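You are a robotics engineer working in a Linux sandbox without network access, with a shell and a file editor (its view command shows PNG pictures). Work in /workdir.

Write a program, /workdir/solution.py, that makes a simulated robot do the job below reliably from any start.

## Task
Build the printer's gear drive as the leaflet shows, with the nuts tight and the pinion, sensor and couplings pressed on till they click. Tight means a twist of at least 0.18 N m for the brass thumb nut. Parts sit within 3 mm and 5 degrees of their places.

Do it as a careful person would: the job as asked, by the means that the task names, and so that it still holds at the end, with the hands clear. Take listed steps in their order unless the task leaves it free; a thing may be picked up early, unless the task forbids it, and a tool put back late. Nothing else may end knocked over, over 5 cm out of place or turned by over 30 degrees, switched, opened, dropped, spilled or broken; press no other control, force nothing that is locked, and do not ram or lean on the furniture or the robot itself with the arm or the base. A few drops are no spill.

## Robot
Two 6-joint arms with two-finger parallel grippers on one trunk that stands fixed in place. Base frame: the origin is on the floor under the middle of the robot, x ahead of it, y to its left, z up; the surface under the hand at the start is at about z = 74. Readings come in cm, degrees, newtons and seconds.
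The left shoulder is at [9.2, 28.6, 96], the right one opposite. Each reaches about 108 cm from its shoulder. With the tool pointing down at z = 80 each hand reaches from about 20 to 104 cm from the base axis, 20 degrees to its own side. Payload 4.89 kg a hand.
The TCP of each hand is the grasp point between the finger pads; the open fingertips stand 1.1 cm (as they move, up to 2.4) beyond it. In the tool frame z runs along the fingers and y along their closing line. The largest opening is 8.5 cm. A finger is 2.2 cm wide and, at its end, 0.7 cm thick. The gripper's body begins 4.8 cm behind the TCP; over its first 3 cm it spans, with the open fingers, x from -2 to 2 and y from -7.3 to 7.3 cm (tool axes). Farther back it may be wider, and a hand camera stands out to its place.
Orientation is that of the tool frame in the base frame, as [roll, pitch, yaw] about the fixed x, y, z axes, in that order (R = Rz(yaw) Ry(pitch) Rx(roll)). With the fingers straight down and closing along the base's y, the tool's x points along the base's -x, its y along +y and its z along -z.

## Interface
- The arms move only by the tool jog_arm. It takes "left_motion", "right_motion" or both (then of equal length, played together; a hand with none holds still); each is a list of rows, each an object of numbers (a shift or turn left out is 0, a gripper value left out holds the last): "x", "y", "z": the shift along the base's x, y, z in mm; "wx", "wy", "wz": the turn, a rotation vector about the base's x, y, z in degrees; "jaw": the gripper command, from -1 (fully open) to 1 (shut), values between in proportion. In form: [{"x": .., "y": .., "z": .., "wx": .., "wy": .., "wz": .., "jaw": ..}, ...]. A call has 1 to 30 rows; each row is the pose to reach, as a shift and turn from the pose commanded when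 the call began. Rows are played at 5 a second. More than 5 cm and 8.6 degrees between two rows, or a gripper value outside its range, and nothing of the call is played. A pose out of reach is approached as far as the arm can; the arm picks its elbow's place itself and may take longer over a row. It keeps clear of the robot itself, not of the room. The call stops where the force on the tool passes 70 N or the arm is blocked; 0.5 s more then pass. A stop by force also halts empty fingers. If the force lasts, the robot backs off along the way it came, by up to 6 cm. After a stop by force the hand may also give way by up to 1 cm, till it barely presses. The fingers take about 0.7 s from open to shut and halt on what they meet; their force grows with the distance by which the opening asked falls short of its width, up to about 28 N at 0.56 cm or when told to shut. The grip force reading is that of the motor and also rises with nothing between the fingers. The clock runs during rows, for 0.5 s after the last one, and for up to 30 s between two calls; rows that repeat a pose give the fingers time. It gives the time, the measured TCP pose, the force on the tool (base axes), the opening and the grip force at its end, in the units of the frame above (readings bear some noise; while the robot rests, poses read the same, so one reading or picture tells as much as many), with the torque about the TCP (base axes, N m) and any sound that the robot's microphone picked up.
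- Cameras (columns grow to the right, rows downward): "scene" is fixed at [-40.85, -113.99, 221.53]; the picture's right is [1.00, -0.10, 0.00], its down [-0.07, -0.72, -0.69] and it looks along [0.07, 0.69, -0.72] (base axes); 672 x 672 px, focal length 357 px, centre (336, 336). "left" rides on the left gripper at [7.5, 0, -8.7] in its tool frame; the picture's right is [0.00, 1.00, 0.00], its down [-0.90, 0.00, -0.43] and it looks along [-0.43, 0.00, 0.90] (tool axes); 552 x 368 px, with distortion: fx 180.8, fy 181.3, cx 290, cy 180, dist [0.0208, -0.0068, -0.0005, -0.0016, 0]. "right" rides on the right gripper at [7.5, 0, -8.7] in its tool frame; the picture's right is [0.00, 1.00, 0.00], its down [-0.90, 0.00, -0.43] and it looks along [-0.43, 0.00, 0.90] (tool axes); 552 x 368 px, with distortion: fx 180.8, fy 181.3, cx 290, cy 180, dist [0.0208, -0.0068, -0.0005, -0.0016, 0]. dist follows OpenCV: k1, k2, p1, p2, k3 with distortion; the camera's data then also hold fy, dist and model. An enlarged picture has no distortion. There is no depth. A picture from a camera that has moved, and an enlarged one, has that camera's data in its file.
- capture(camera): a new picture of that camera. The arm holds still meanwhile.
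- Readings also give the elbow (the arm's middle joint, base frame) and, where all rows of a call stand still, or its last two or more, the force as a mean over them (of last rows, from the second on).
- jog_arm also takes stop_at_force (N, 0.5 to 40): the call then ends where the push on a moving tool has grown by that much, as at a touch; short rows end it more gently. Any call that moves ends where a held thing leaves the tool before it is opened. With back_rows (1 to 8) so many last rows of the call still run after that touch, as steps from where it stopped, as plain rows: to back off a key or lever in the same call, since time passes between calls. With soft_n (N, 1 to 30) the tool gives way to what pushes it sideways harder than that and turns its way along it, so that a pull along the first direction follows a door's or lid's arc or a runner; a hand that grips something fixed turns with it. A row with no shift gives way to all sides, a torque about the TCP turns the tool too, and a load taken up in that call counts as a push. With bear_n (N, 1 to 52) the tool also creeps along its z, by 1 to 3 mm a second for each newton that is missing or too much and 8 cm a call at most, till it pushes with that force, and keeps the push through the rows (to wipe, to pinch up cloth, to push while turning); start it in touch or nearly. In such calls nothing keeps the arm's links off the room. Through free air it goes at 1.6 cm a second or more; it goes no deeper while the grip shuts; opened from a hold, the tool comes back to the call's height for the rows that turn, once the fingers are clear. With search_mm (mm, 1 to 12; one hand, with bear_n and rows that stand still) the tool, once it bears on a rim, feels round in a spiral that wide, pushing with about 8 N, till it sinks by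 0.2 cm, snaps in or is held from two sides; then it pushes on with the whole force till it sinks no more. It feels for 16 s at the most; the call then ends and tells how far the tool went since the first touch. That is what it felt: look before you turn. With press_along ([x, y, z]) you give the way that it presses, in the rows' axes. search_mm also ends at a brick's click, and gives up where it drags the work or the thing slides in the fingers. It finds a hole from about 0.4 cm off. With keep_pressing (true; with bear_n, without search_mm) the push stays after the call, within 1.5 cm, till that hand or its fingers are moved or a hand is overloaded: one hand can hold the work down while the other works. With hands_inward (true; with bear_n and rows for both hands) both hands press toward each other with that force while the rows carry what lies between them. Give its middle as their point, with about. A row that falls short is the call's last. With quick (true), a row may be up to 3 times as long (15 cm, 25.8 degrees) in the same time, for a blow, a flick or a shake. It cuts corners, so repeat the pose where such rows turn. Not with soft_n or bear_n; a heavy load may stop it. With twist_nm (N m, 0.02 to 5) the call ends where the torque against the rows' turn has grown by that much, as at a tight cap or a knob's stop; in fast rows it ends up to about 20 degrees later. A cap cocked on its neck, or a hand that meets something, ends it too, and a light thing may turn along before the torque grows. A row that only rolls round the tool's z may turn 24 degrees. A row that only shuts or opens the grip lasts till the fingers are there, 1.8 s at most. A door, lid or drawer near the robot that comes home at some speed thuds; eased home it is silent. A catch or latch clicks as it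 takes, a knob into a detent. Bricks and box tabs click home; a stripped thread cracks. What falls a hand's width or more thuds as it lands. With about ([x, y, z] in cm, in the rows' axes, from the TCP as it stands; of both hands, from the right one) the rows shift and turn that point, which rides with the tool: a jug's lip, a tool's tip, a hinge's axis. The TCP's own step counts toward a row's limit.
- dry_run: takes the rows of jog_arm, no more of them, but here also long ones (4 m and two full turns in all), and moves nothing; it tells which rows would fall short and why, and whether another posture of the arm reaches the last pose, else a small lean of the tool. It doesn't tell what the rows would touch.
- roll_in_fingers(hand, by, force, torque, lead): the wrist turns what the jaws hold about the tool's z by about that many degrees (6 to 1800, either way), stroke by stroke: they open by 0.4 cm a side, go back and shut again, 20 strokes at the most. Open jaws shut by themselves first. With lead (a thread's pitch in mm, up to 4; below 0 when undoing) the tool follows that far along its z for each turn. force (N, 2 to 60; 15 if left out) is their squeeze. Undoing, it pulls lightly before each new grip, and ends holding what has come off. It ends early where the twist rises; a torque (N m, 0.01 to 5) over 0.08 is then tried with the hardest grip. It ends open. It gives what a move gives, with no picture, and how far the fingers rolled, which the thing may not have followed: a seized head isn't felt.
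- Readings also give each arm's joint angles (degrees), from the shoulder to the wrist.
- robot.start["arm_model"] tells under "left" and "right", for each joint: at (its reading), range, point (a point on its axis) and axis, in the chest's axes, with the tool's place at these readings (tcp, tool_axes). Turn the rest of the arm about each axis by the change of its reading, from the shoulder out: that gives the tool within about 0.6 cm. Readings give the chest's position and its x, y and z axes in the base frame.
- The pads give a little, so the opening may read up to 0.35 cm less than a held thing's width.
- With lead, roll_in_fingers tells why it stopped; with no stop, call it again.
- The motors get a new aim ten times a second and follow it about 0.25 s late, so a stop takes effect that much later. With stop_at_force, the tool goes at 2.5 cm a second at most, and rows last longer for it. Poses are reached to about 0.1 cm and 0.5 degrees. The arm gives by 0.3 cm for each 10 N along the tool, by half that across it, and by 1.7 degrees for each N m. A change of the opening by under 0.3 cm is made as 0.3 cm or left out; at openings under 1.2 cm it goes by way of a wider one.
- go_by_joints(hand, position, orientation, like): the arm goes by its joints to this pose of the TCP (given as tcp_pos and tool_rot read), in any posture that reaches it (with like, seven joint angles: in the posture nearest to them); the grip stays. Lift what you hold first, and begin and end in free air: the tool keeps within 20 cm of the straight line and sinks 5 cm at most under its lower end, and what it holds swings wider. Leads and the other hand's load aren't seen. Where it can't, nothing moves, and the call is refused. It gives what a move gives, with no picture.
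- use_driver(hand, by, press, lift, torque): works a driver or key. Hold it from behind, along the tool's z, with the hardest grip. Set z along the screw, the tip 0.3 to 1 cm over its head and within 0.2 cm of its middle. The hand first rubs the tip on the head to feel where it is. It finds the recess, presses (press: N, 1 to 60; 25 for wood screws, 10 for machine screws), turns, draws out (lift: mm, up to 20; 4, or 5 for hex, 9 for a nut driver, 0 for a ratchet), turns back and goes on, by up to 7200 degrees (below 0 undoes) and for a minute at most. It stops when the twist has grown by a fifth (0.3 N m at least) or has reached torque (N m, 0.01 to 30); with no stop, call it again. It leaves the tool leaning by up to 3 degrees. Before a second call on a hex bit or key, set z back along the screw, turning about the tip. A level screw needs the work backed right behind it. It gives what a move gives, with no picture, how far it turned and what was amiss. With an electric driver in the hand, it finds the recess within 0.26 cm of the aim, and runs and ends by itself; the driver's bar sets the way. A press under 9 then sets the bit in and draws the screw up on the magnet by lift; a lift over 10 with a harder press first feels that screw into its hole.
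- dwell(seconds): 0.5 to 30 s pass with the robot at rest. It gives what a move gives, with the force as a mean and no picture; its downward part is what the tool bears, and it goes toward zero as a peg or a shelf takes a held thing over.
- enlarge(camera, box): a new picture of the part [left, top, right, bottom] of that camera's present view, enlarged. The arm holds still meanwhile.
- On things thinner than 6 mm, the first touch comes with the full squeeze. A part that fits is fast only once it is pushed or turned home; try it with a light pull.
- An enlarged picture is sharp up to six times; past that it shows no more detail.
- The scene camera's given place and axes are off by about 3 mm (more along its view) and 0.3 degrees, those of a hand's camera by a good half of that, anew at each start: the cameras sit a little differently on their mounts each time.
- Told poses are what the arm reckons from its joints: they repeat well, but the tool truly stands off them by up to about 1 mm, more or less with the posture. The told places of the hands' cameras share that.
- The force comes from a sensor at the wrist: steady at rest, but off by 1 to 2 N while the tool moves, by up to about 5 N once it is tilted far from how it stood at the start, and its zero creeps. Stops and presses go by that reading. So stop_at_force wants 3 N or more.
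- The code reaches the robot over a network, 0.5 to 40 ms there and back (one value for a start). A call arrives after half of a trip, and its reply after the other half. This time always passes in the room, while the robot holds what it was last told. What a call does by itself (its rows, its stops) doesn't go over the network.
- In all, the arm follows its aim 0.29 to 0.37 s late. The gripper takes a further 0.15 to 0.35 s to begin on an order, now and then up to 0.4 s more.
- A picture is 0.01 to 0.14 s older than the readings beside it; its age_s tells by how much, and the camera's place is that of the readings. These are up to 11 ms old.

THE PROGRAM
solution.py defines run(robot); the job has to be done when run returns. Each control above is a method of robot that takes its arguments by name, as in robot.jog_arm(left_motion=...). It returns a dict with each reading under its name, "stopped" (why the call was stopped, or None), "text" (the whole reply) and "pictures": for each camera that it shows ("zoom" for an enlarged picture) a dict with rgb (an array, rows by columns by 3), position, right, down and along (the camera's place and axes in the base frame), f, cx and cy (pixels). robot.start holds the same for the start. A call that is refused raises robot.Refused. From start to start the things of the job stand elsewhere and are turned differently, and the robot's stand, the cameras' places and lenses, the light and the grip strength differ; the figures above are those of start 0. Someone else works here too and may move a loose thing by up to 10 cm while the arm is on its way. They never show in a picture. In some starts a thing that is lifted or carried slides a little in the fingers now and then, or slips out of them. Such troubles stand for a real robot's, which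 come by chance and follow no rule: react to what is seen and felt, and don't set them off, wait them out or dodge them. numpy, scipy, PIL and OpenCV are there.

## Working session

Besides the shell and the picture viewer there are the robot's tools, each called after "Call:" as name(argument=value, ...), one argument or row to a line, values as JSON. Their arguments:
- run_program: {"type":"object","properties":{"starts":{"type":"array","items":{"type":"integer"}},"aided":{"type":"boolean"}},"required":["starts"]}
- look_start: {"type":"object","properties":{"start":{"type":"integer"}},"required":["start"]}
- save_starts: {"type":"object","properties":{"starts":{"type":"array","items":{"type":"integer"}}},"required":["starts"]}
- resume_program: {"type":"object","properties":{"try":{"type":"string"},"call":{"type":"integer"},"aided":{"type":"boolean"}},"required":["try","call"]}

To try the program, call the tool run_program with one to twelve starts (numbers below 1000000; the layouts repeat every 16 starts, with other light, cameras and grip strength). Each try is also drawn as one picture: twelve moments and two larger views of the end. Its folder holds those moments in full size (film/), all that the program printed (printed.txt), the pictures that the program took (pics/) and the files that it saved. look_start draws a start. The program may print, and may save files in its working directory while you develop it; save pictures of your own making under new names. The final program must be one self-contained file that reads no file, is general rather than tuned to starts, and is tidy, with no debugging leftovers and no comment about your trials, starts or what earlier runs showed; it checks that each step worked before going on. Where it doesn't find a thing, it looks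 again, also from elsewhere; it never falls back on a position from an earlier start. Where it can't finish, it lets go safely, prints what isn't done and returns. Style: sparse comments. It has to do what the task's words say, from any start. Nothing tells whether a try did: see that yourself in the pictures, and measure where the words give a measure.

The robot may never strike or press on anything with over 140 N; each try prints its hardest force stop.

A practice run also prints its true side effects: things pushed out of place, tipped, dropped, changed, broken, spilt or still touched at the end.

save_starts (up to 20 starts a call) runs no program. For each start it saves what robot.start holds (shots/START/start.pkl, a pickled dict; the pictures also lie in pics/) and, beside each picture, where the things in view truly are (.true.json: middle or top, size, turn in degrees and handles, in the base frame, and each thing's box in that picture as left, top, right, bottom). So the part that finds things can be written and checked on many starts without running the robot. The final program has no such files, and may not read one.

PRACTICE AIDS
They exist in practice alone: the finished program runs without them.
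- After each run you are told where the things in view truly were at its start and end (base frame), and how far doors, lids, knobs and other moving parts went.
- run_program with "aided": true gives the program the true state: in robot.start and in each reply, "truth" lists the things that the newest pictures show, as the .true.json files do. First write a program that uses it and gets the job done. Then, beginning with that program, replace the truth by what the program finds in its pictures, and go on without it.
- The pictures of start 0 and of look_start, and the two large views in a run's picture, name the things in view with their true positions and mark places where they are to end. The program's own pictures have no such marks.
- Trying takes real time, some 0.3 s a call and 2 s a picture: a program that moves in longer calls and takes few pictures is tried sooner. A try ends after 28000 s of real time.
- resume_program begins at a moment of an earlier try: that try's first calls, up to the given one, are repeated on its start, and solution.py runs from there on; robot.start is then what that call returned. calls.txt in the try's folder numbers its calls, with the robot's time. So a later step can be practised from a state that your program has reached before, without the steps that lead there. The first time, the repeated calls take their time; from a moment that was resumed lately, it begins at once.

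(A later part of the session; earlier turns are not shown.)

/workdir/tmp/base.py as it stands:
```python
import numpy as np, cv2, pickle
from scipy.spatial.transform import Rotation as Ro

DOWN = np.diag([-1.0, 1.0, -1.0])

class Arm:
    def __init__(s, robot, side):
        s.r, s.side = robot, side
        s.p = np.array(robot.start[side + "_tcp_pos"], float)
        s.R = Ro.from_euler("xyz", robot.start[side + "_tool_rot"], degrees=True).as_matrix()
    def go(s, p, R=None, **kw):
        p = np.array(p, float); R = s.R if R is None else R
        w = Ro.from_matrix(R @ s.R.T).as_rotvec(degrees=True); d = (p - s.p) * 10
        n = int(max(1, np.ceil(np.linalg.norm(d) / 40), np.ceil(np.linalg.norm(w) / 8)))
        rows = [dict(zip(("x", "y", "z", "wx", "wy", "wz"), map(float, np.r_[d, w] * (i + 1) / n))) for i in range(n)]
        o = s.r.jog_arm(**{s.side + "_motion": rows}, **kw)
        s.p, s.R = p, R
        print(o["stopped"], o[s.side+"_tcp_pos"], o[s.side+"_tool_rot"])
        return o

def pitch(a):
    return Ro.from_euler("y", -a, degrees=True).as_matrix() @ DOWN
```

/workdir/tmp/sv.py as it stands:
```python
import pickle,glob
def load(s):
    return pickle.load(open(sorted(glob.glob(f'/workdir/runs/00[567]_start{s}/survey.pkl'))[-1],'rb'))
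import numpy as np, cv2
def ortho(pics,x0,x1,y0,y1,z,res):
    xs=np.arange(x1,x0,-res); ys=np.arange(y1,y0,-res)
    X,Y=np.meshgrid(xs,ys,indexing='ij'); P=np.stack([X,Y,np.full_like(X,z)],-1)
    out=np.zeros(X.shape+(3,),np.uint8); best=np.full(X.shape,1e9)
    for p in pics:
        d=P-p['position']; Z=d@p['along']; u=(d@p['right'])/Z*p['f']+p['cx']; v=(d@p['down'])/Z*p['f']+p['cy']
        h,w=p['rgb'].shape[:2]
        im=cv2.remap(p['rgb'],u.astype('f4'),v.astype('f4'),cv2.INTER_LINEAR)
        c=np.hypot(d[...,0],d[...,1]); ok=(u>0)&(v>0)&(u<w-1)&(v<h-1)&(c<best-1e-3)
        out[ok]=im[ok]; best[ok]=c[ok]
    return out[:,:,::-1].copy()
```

View /workdir/tmp/r0.png

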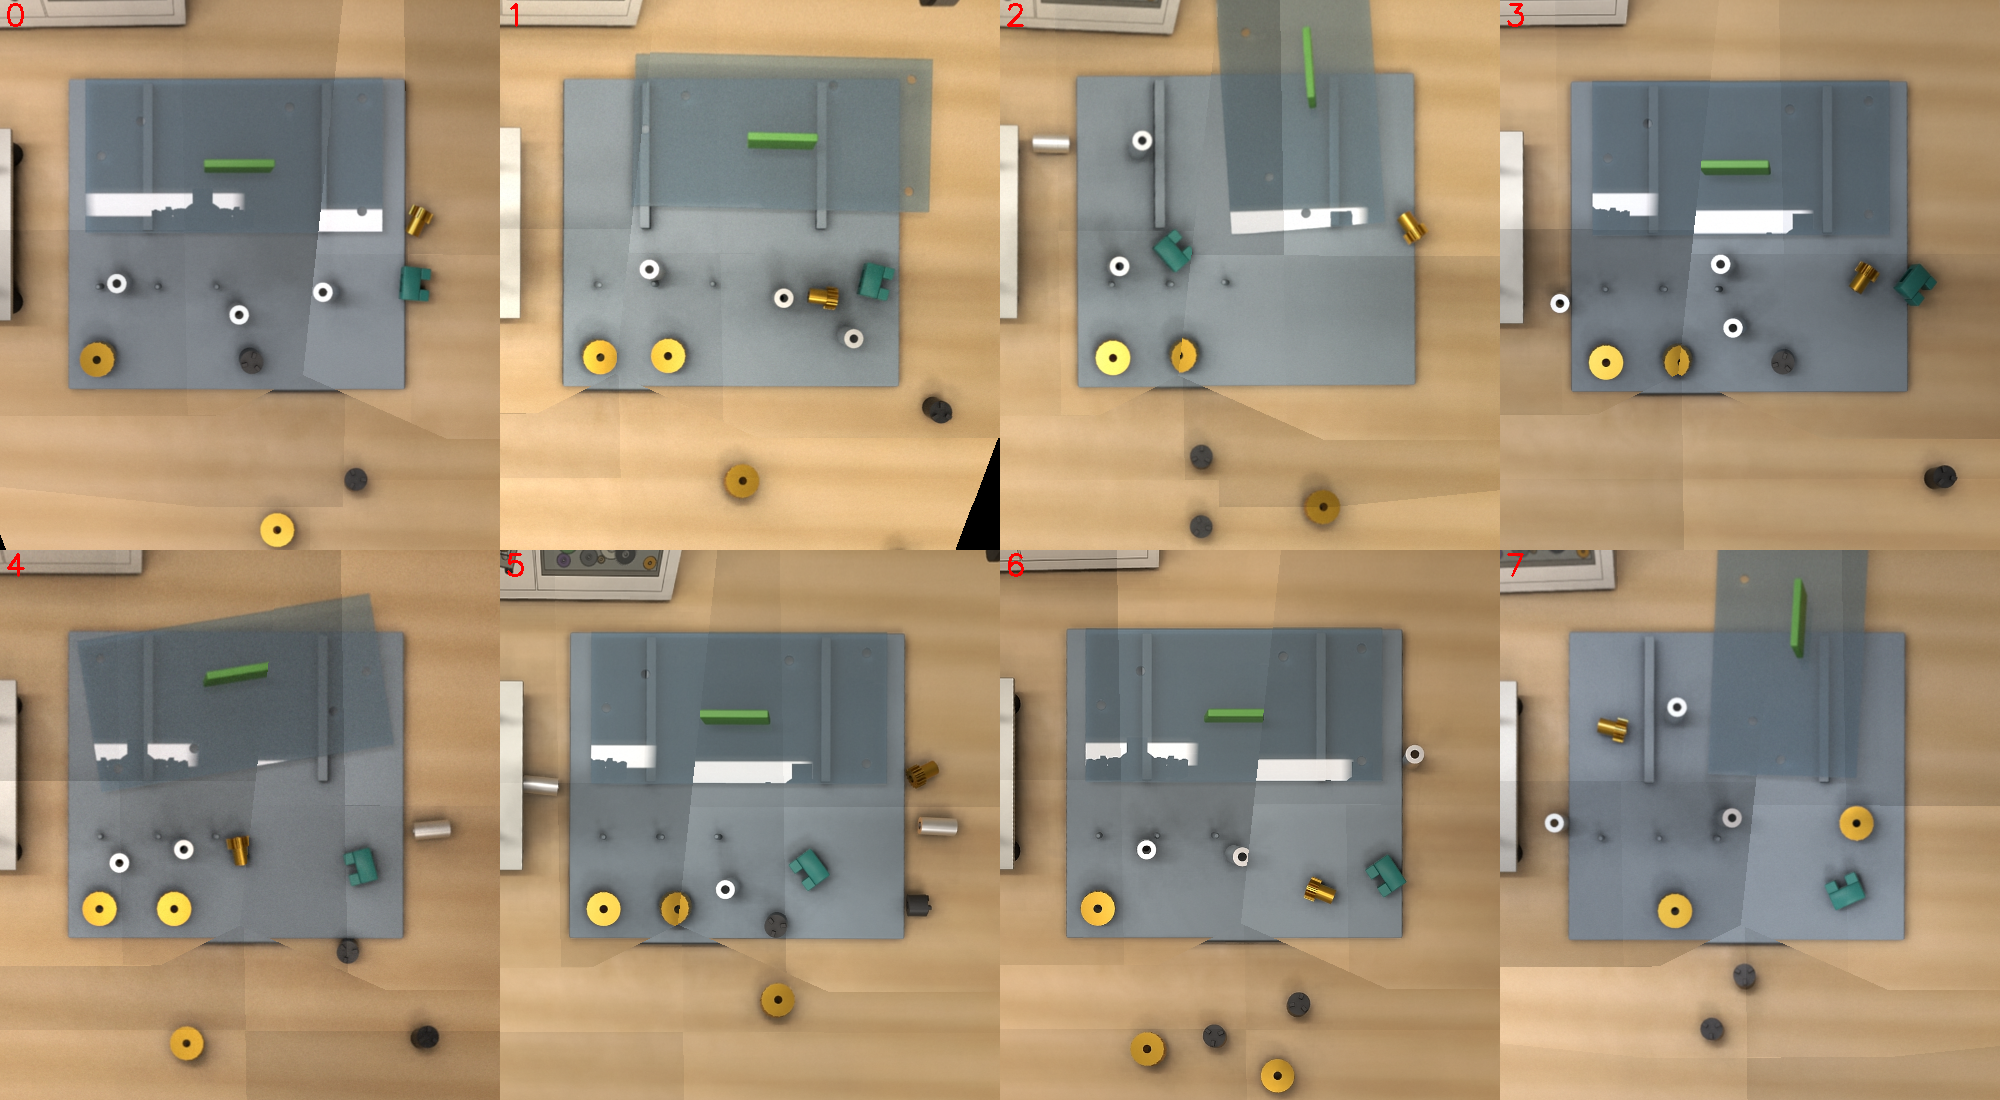

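View /workdir/tmp/r1.png

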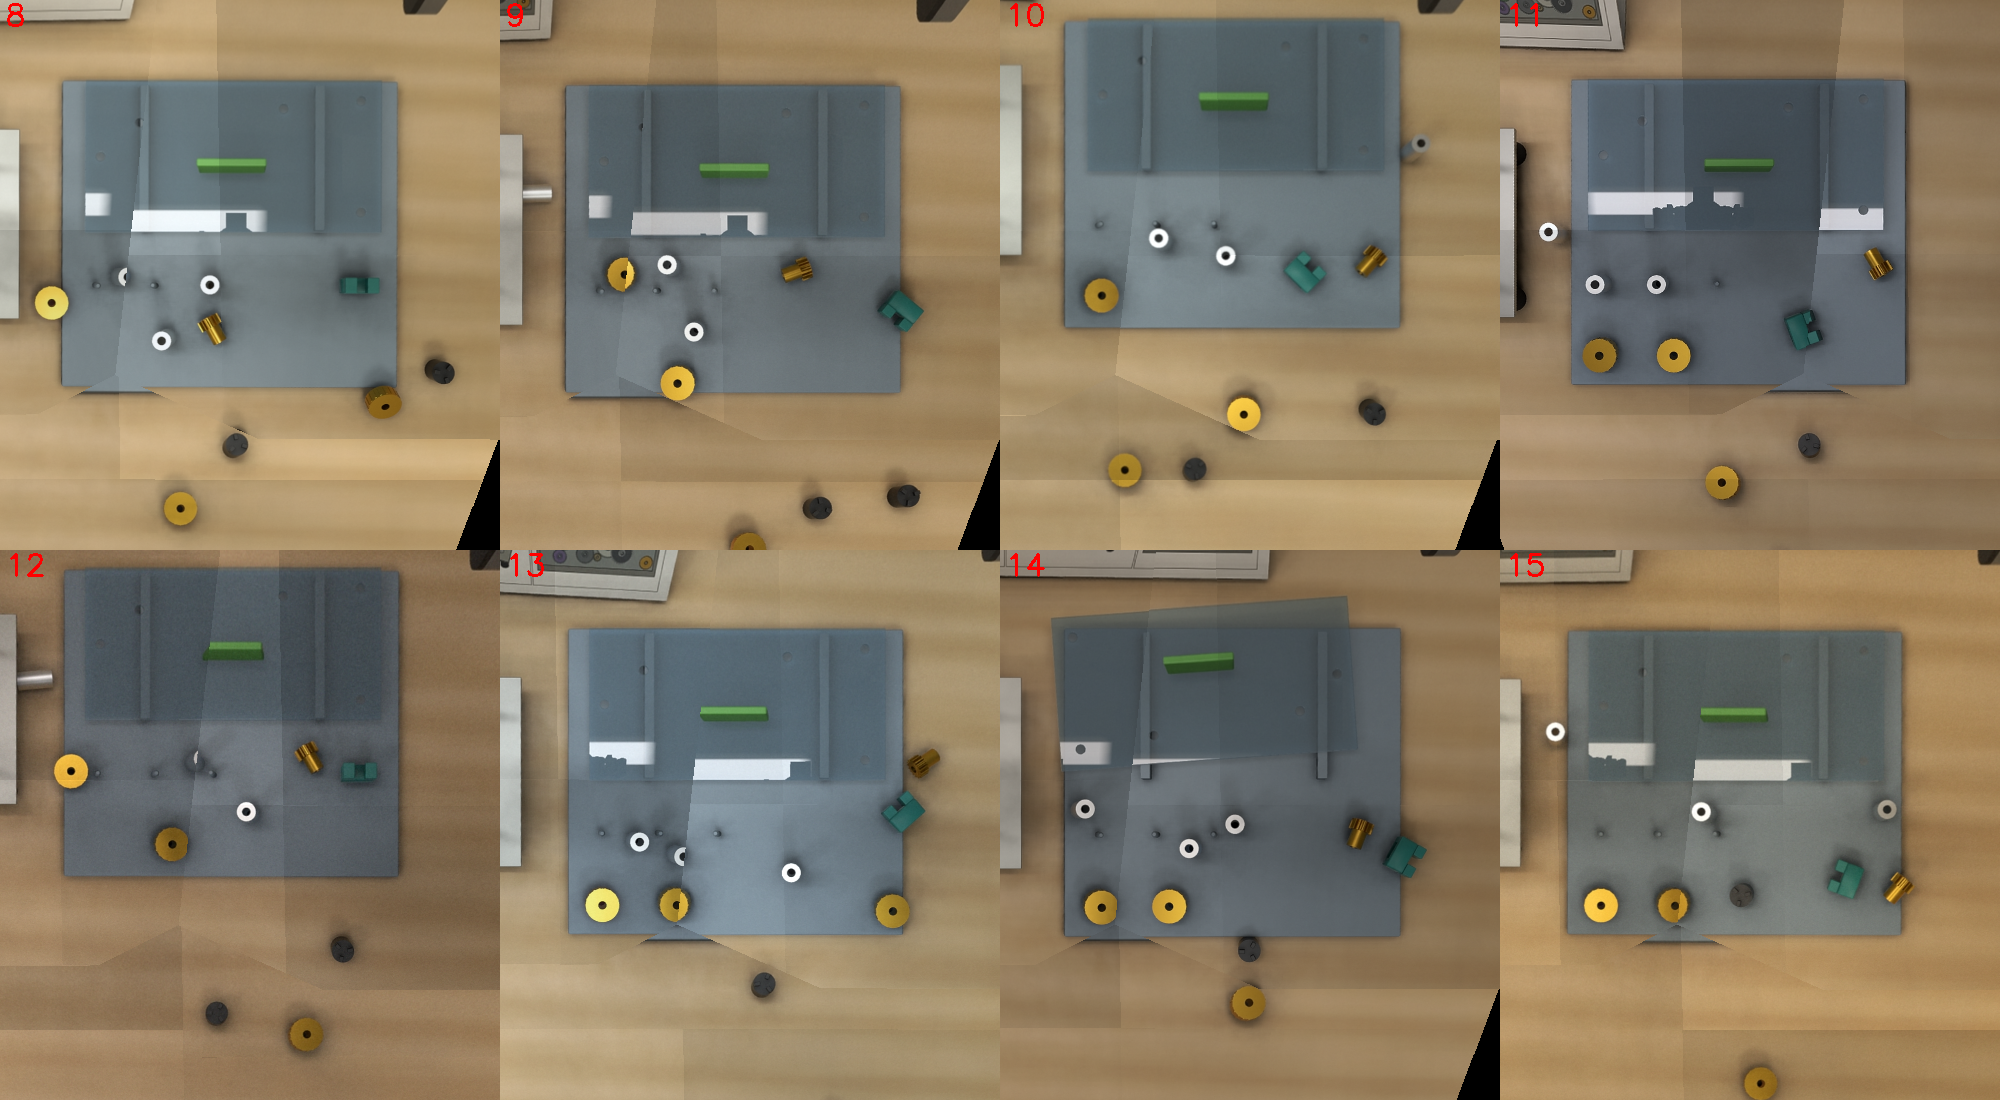

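```bash
cd /workdir/tmp; python3 -c "
from sv import *
ims=[];ims2=[]
for s in range(16):
    o,t=load(s)
    yo={0:0,1:-15,2:-10,3:-10,4:-5,5:-10,6:-5,7:-5,8:-15,9:-15,10:-15,11:0,12:-10,13:-10,14:-15,15:-10}[s]
    im=ortho(o['L0']['zoom']+o['L1']['zoom'],64,104,18+yo,58+yo,75.5,0.1)
    cv2.putText(im,str(s),(5,25),0,1,(0,0,255),2); ims.append(im)
cv2.imwrite('l.png',np.vstack([np.hstack(ims[k*4:k*4+4]) for k in range(4)]))
"
```

```text
(no output)
```

View /workdir/tmp/l.png

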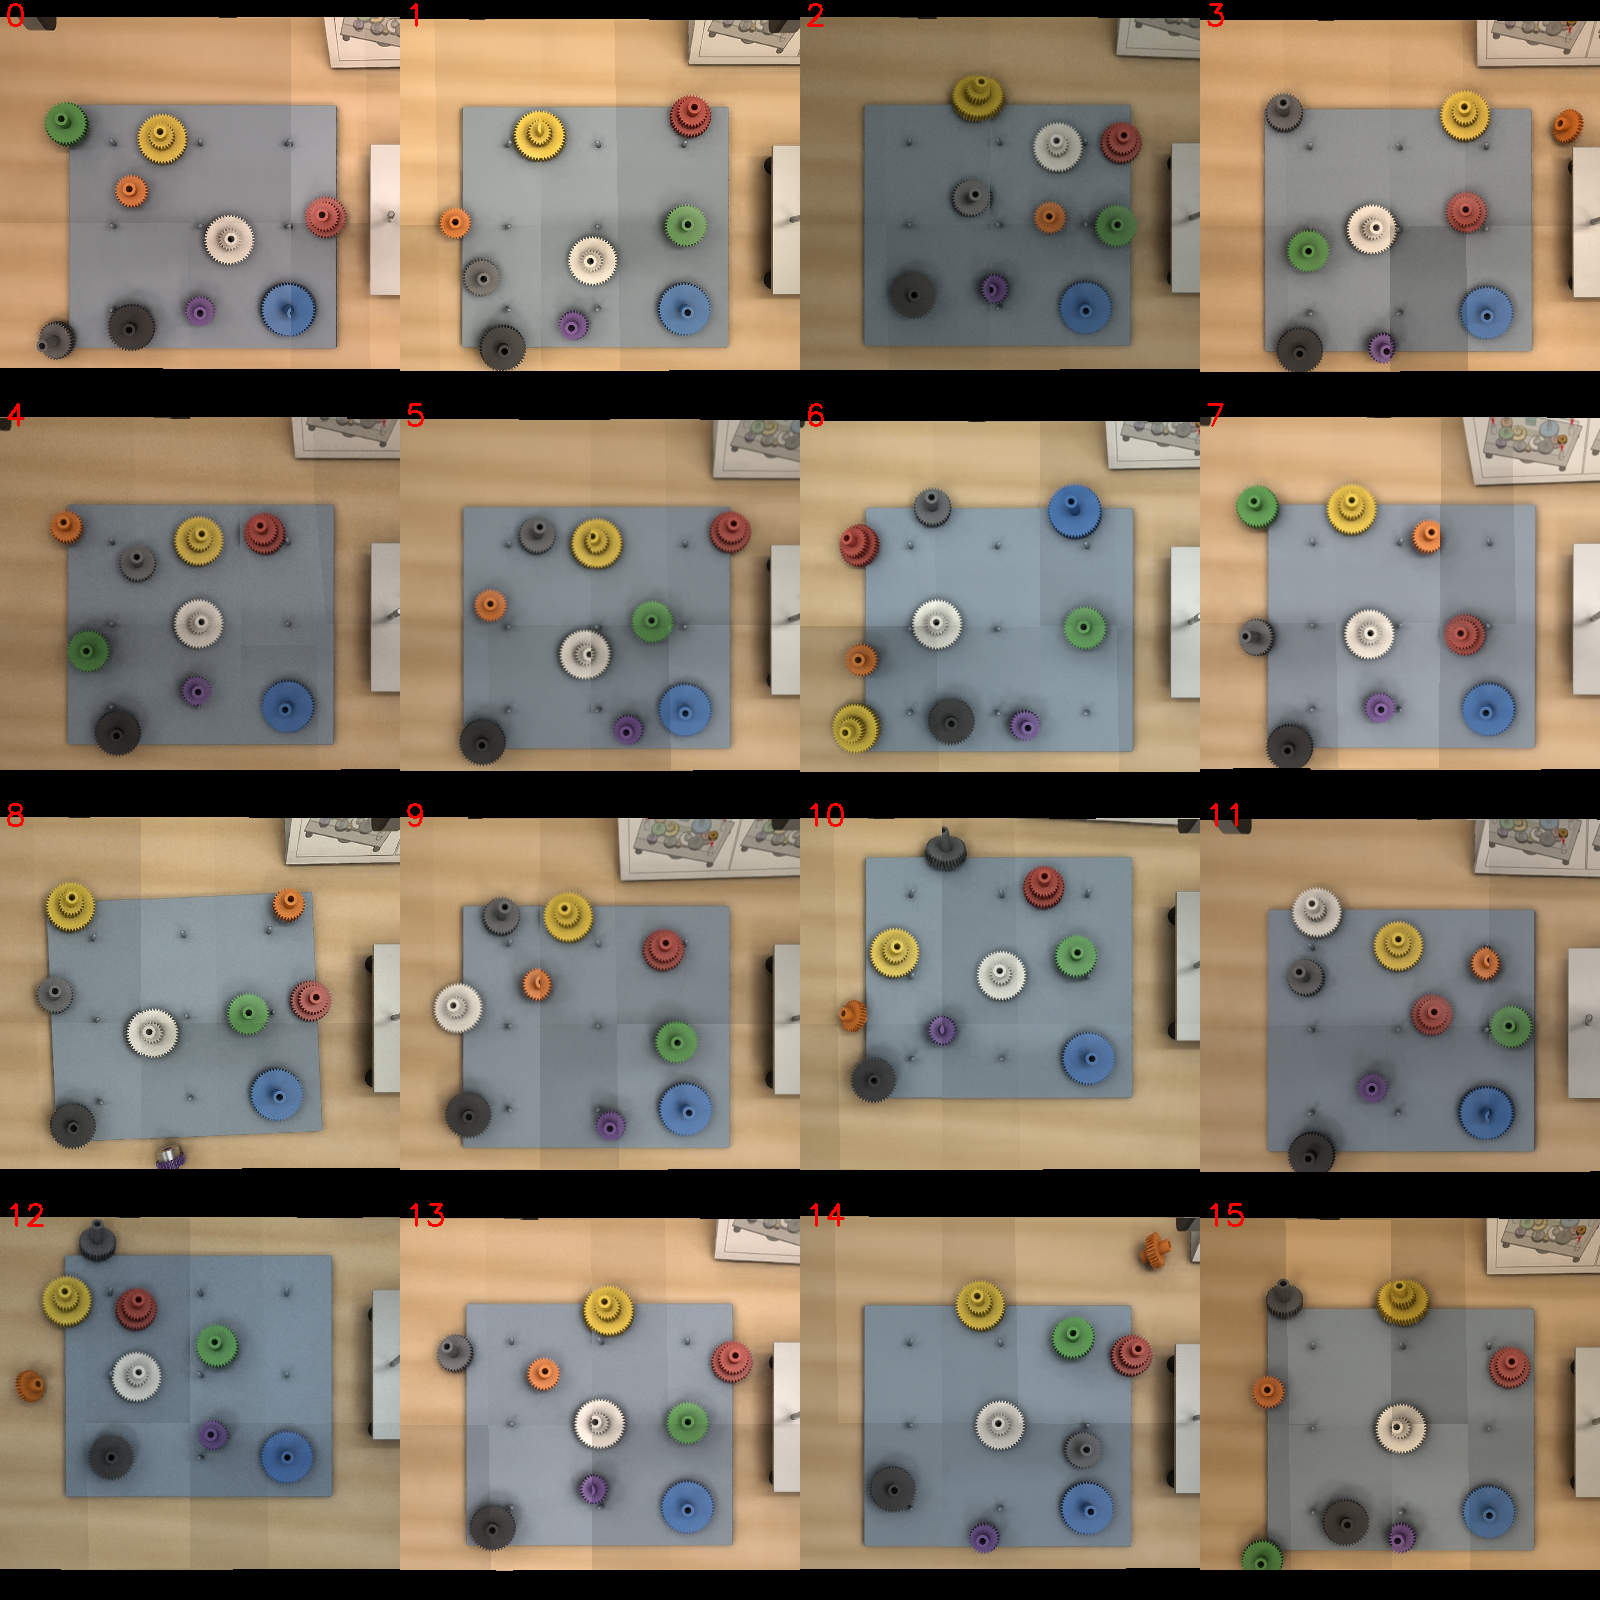

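```bash
cd /workdir
python3 -c "
import pickle, numpy as np
from scipy.spatial.transform import Rotation as Ro
for s in range(0,16,2):
    d=pickle.load(open(f'shots/{s}/start.pkl','rb'))
    for c in ('left','right'):
        p=d['pictures'][c]; R=Ro.from_euler('xyz',d[c+'_tool_rot'],degrees=True).as_matrix()
        print(s,c,np.round(R.T@(p['position']-d[c+'_tcp_pos']),2),np.round(R.T@p['along'],4),np.round(R.T@p['right'],4),p['f'],p['cx'],p['cy'])
"
cp tmp/base.py solution.py; sed -i 's/print(o\["stopped"\].*$/print(o["stopped"], np.round(o[s.side+"_tcp_pos"]-p,1)); s.o=o/' solution.py; cat >> solution.py <<'EOF'
def yawp(y, a):
    return Ro.from_euler("z", y, degrees=True).as_matrix() @ pitch(a)

def run(robot):
    L, Rr = Arm(robot, "left"), Arm(robot, "right")
    out = {}
    def shot(arm, name, P, w=92):
        c = arm.p + arm.R @ [7.5, 0, -8.7]
        d = arm.R.T @ (np.array(P) - c)
        Z = d @ [-0.431, 0, 0.902]; u = d[1] / Z * 181 + 290; v = d @ [-0.902, 0, -0.431] / Z * 181 + 180
        h = w * 2 / 3
        o = robot.enlarge(camera=arm.side, box=[int(u - w / 2), int(v - h / 2), int(u + w / 2), int(v + h / 2)])
        out[name] = o["pictures"]["zoom"]
    G = dict(main=(80, 35.3), bridge=(71.4, 44.9), step=(82.3, 25.7), drum=(73, 29.4), idler=(69.8, 53), reduction=(90.1, 42), relay=(91.3, 51.3), fuser=(84.7, 44.9), clutch=(73, 38.2))
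    Rr.go([60, -35, 104])
    L.go([62, 50, 100], pitch(45)); L.go([66, 50, 83], pitch(45)); robot.dwell(seconds=0.5)
    for n in ("idler", "bridge"): shot(L, n, G[n] + (75.9,))
    L.go([66, 34, 83]); robot.dwell(seconds=0.5)
    for n in ("drum", "clutch"): shot(L, n, G[n] + (75.9,))
    L.go([77, 32, 84]); robot.dwell(seconds=0.5)
    for n in ("main", "step"): shot(L, n, G[n] + (75.9,))
    L.go([84, 47, 85]); robot.dwell(seconds=0.5)
    for n in ("fuser", "relay", "reduction"): shot(L, n, G[n] + (75.9,))
    L.go([72, 30, 90]); L.go([68, 9, 86]); robot.dwell(seconds=0.5)
    for k, y in enumerate((17, 11.5, 6, 0.5)): shot(L, f"frame{k}", (82, y, 78))
    L.go([60, 30, 100], DOWN)
    Rr.go([58, -28, 100], pitch(45)); Rr.go([59, -28, 83]); robot.dwell(seconds=0.5)
    shot(Rr, "coupling", (61.7, -30.3, 74.7)); shot(Rr, "nut", (57.7, -24.2, 74.7))
    Rr.go([75, -33, 84]); robot.dwell(seconds=0.5)
    shot(Rr, "sensor", (77.4, -35.1, 75)); shot(Rr, "sleeve", (76.7, -28.4, 76)); shot(Rr, "handle", (86.3, -20.8, 76.9))
    Rr.go([82, -35, 86], DOWN); robot.dwell(seconds=0.5)
    shot(Rr, "sensor2", (77.4, -35.1, 75)); shot(Rr, "pinion", (82.4, -35.3, 74.7))
    Rr.go([69, -30.3, 82], DOWN); robot.dwell(seconds=0.5)
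    shot(Rr, "coupling2", (61.7, -30.3, 74.7))
    # gripper seen from the other hand
    Rr.go([60, -25, 100], DOWN)
    L.go([60, 12, 106], yawp(-90, 64.5)); robot.dwell(seconds=0.5)
    shot(L, "grip_side", (60, -25, 112), 230)
    Rr.go([60, -25, 100], yawp(90, 0))
    for k, j in enumerate((-1, 0, 0.5, 1)):
        o = robot.jog_arm(right_motion=[dict(jaw=j)] * 6); print(j, o["right_width"], o["right_grip_force"])
        shot(L, f"grip{k}", (60, -25, 104), 100)
    pickle.dump(out, open("meas.pkl", "wb"))
EOF
```

```text
0 left [ 7.4  -0.05 -8.69] [-0.4315 -0.0016  0.9022] [-3.0e-04  1.0e+00  1.6e-03] 180.8 290.0 180.0
0 right [ 7.56 -0.01 -8.67] [-0.4314 -0.0016  0.9021] [2.0e-04 1.0e+00 1.9e-03] 180.8 290.0 180.0
2 left [ 7.46  0.09 -8.69] [-4.305e-01 -6.000e-04  9.026e-01] [-2.1e-03  1.0e+00 -4.0e-04] 180.8 290.0 180.0
2 right [ 7.53 -0.02 -8.69] [-4.296e-01 -6.000e-04  9.030e-01] [-1.7e-03  1.0e+00 -1.0e-04] 180.8 290.0 180.0
4 left [ 7.42 -0.07 -8.69] [-0.4309  0.001   0.9024] [-4.0e-04  1.0e+00 -1.3e-03] 180.8 290.0 180.0
4 right [ 7.57  0.04 -8.69] [-4.307e-01  8.000e-04  9.025e-01] [-7.0e-04  1.0e+00 -1.3e-03] 180.8 290.0 180.0
6 left [ 7.63  0.03 -8.67] [-0.4291 -0.      0.9033] [-3.e-04  1.e+00 -1.e-04] 180.8 290.0 180.0
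6 right [ 7.46 -0.04 -8.68] [-4.291e-01  2.000e-04  9.032e-01] [ 4.e-04  1.e+00 -1.e-04] 180.8 290.0 180.0
8 left [ 7.41 -0.03 -8.72] [-0.4313  0.001   0.9022] [ 6.e-04  1.e+00 -8.e-04] 180.8 290.0 180.0
8 right [ 7.54 -0.   -8.69] [-0.4321  0.0012  0.9019] [ 5.e-04  1.e+00 -9.e-04] 180.8 290.0 180.0
10 left [ 7.47 -0.08 -8.67] [-0.4313  0.001   0.9022] [ 3.0e-04  1.0e+00 -1.1e-03] 180.8 290.0 180.0
10 right [ 7.55  0.03 -8.7 ] [-0.4308  0.0018  0.9025] [ 0.0014  1.     -0.0013] 180.8 290.0 180.0
12 left [ 7.41  0.08 -8.68] [-4.300e-01 -2.000e-04  9.029e-01] [9.e-04 1.e+00 7.e-04] 180.8 290.0 180.0
12 right [ 7.57 -0.01 -8.71] [-4.307e-01  8.000e-04  9.026e-01] [ 6.e-04  1.e+00 -7.e-04] 180.8 290.0 180.0
14 left [ 7.49 -0.11 -8.68] [-0.432  -0.0016  0.9019] [-8.0e-04  1.0e+00  1.3e-03] 180.8 290.0 180.0
14 right [ 7.51  0.04 -8.68] [-4.318e-01 -1.000e-04  9.020e-01] [5.e-04 1.e+00 3.e-04] 180.8 290.0 180.0
```

Call:
run_program(
  starts=[0],
)

```text
start 0: the program ran to its end; ended at 53 s after 57 calls; force stops 0; side effects: none; picture: runs/008_start0/film.png
truly, at the start (base frame, cm): main gear middle [80.0, 35.3, 75.9], turned 99.0 degrees; bridge gear middle [71.4, 44.9, 75.9], turned -163.0 degrees; step gear middle [82.3, 25.7, 75.9], turned 82.0 degrees; drum gear middle [73.0, 29.4, 75.9], turned -90.0 degrees; idler gear middle [69.8, 53.0, 75.6], turned 83.0 degrees; reduction gear middle [90.1, 42.0, 75.9], turned -93.0 degrees; relay gear middle [91.3, 51.3, 75.9], turned 54.0 degrees; fuser gear middle [84.7, 44.9, 75.9], turned 8.0 degrees; clutch gear middle [73.0, 38.2, 75.9], turned -90.0 degrees; gear cover middle [87.4, -20.8, 76.5], turned -90.0 degrees; spacer sleeve middle [76.7, -28.4, 76.0], turned 38.0 degrees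; spacer sleeve middle [77.5, -11.8, 76.0], turned 71.0 degrees; spacer sleeve middle [75.2, -20.8, 76.0], turned -127.0 degrees; brass thumb nut middle [71.6, -10.0, 75.3], turned -90.0 degrees; brass thumb nut middle [51.7, -11.7, 74.7], turned 169.0 degrees; brass thumb nut middle [57.7, -24.2, 74.7], turned 70.0 degrees
truly, at the end (base frame, cm): main gear middle [80.0, 35.3, 75.9], turned 99.0 degrees; bridge gear middle [71.4, 44.9, 75.9], turned -163.0 degrees; step gear middle [82.3, 25.7, 75.9], turned 82.0 degrees; drum gear middle [73.0, 29.4, 75.9], turned -90.0 degrees; idler gear middle [69.8, 53.0, 75.6], turned 83.0 degrees; reduction gear middle [90.1, 42.0, 75.9], turned -93.0 degrees; relay gear middle [91.3, 51.3, 75.9], turned 54.0 degrees; fuser gear middle [84.7, 44.9, 75.9], turned 8.0 degrees; clutch gear middle [73.0, 38.2, 75.9], turned -90.0 degrees; gear cover middle [87.4, -20.8, 76.5], turned -90.0 degrees; spacer sleeve middle [76.7, -28.4, 76.0], turned 38.0 degrees; spacer sleeve middle [77.5, -11.8, 76.0], turned 71.0 degrees; spacer sleeve middle [75.2, -20.8, 76.0], turned -127.0 degrees; brass thumb nut middle [71.6, -10.0, 75.3], turned -90.0 degrees; brass thumb nut middle [51.7, -11.7, 74.7], turned 169.0 degrees; brass thumb nut middle [57.7, -24.2, 74.7], turned 70.0 degrees
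None [-0. -0.  0.]
None [-0.   0.   0.1]
None [-0.  -0.   0.1]
None [-0.  -0.1  0. ]
None [-0.1  0.   0. ]
None [0. 0. 0.]
None [-0.  0.  0.]
None [-0. -0.  0.]
None [-0.1  0.   0.1]
None [ 0.1  0.  -0.1]
None [ 0.  0. -0.]
None [-0. -0.  0.]
None [0. 0. 0.]
None [-0.  0.  0.]
None [-0.  0. -0.]
None [0.  0.  0.1]
None [-0.  0. -0.]
-1 8.53 0.0
0 4.28 0.0
0.5 2.08 0.0
1 0.0 22.0
```

```bash
cd /workdir/tmp; python3 -c "
import pickle,cv2,numpy as np
m=pickle.load(open('../runs/008_start0/meas.pkl','rb'))
def T(n):
    im=cv2.resize(m[n]['rgb'],(552,372))[::-1,::-1,::-1].copy(); cv2.putText(im,n,(5,20),0,.7,(0,0,255),2); return im
def M(ns,f,k=3):
    cv2.imwrite(f,np.vstack([np.hstack([T(n) for n in ns[i:i+k]]) for i in range(0,len(ns),k)]))
M(['main','bridge','step','drum','idler','reduction','relay','fuser','clutch'],'a.png')
M(['frame0','frame1','frame2','frame3','coupling','nut','sensor','sensor2','pinion','coupling2','sleeve','handle'],'b.png')
M(['grip_side','grip0','grip1','grip2','grip3','grip3'],'c.png')
"
```

```text
(no output)
```

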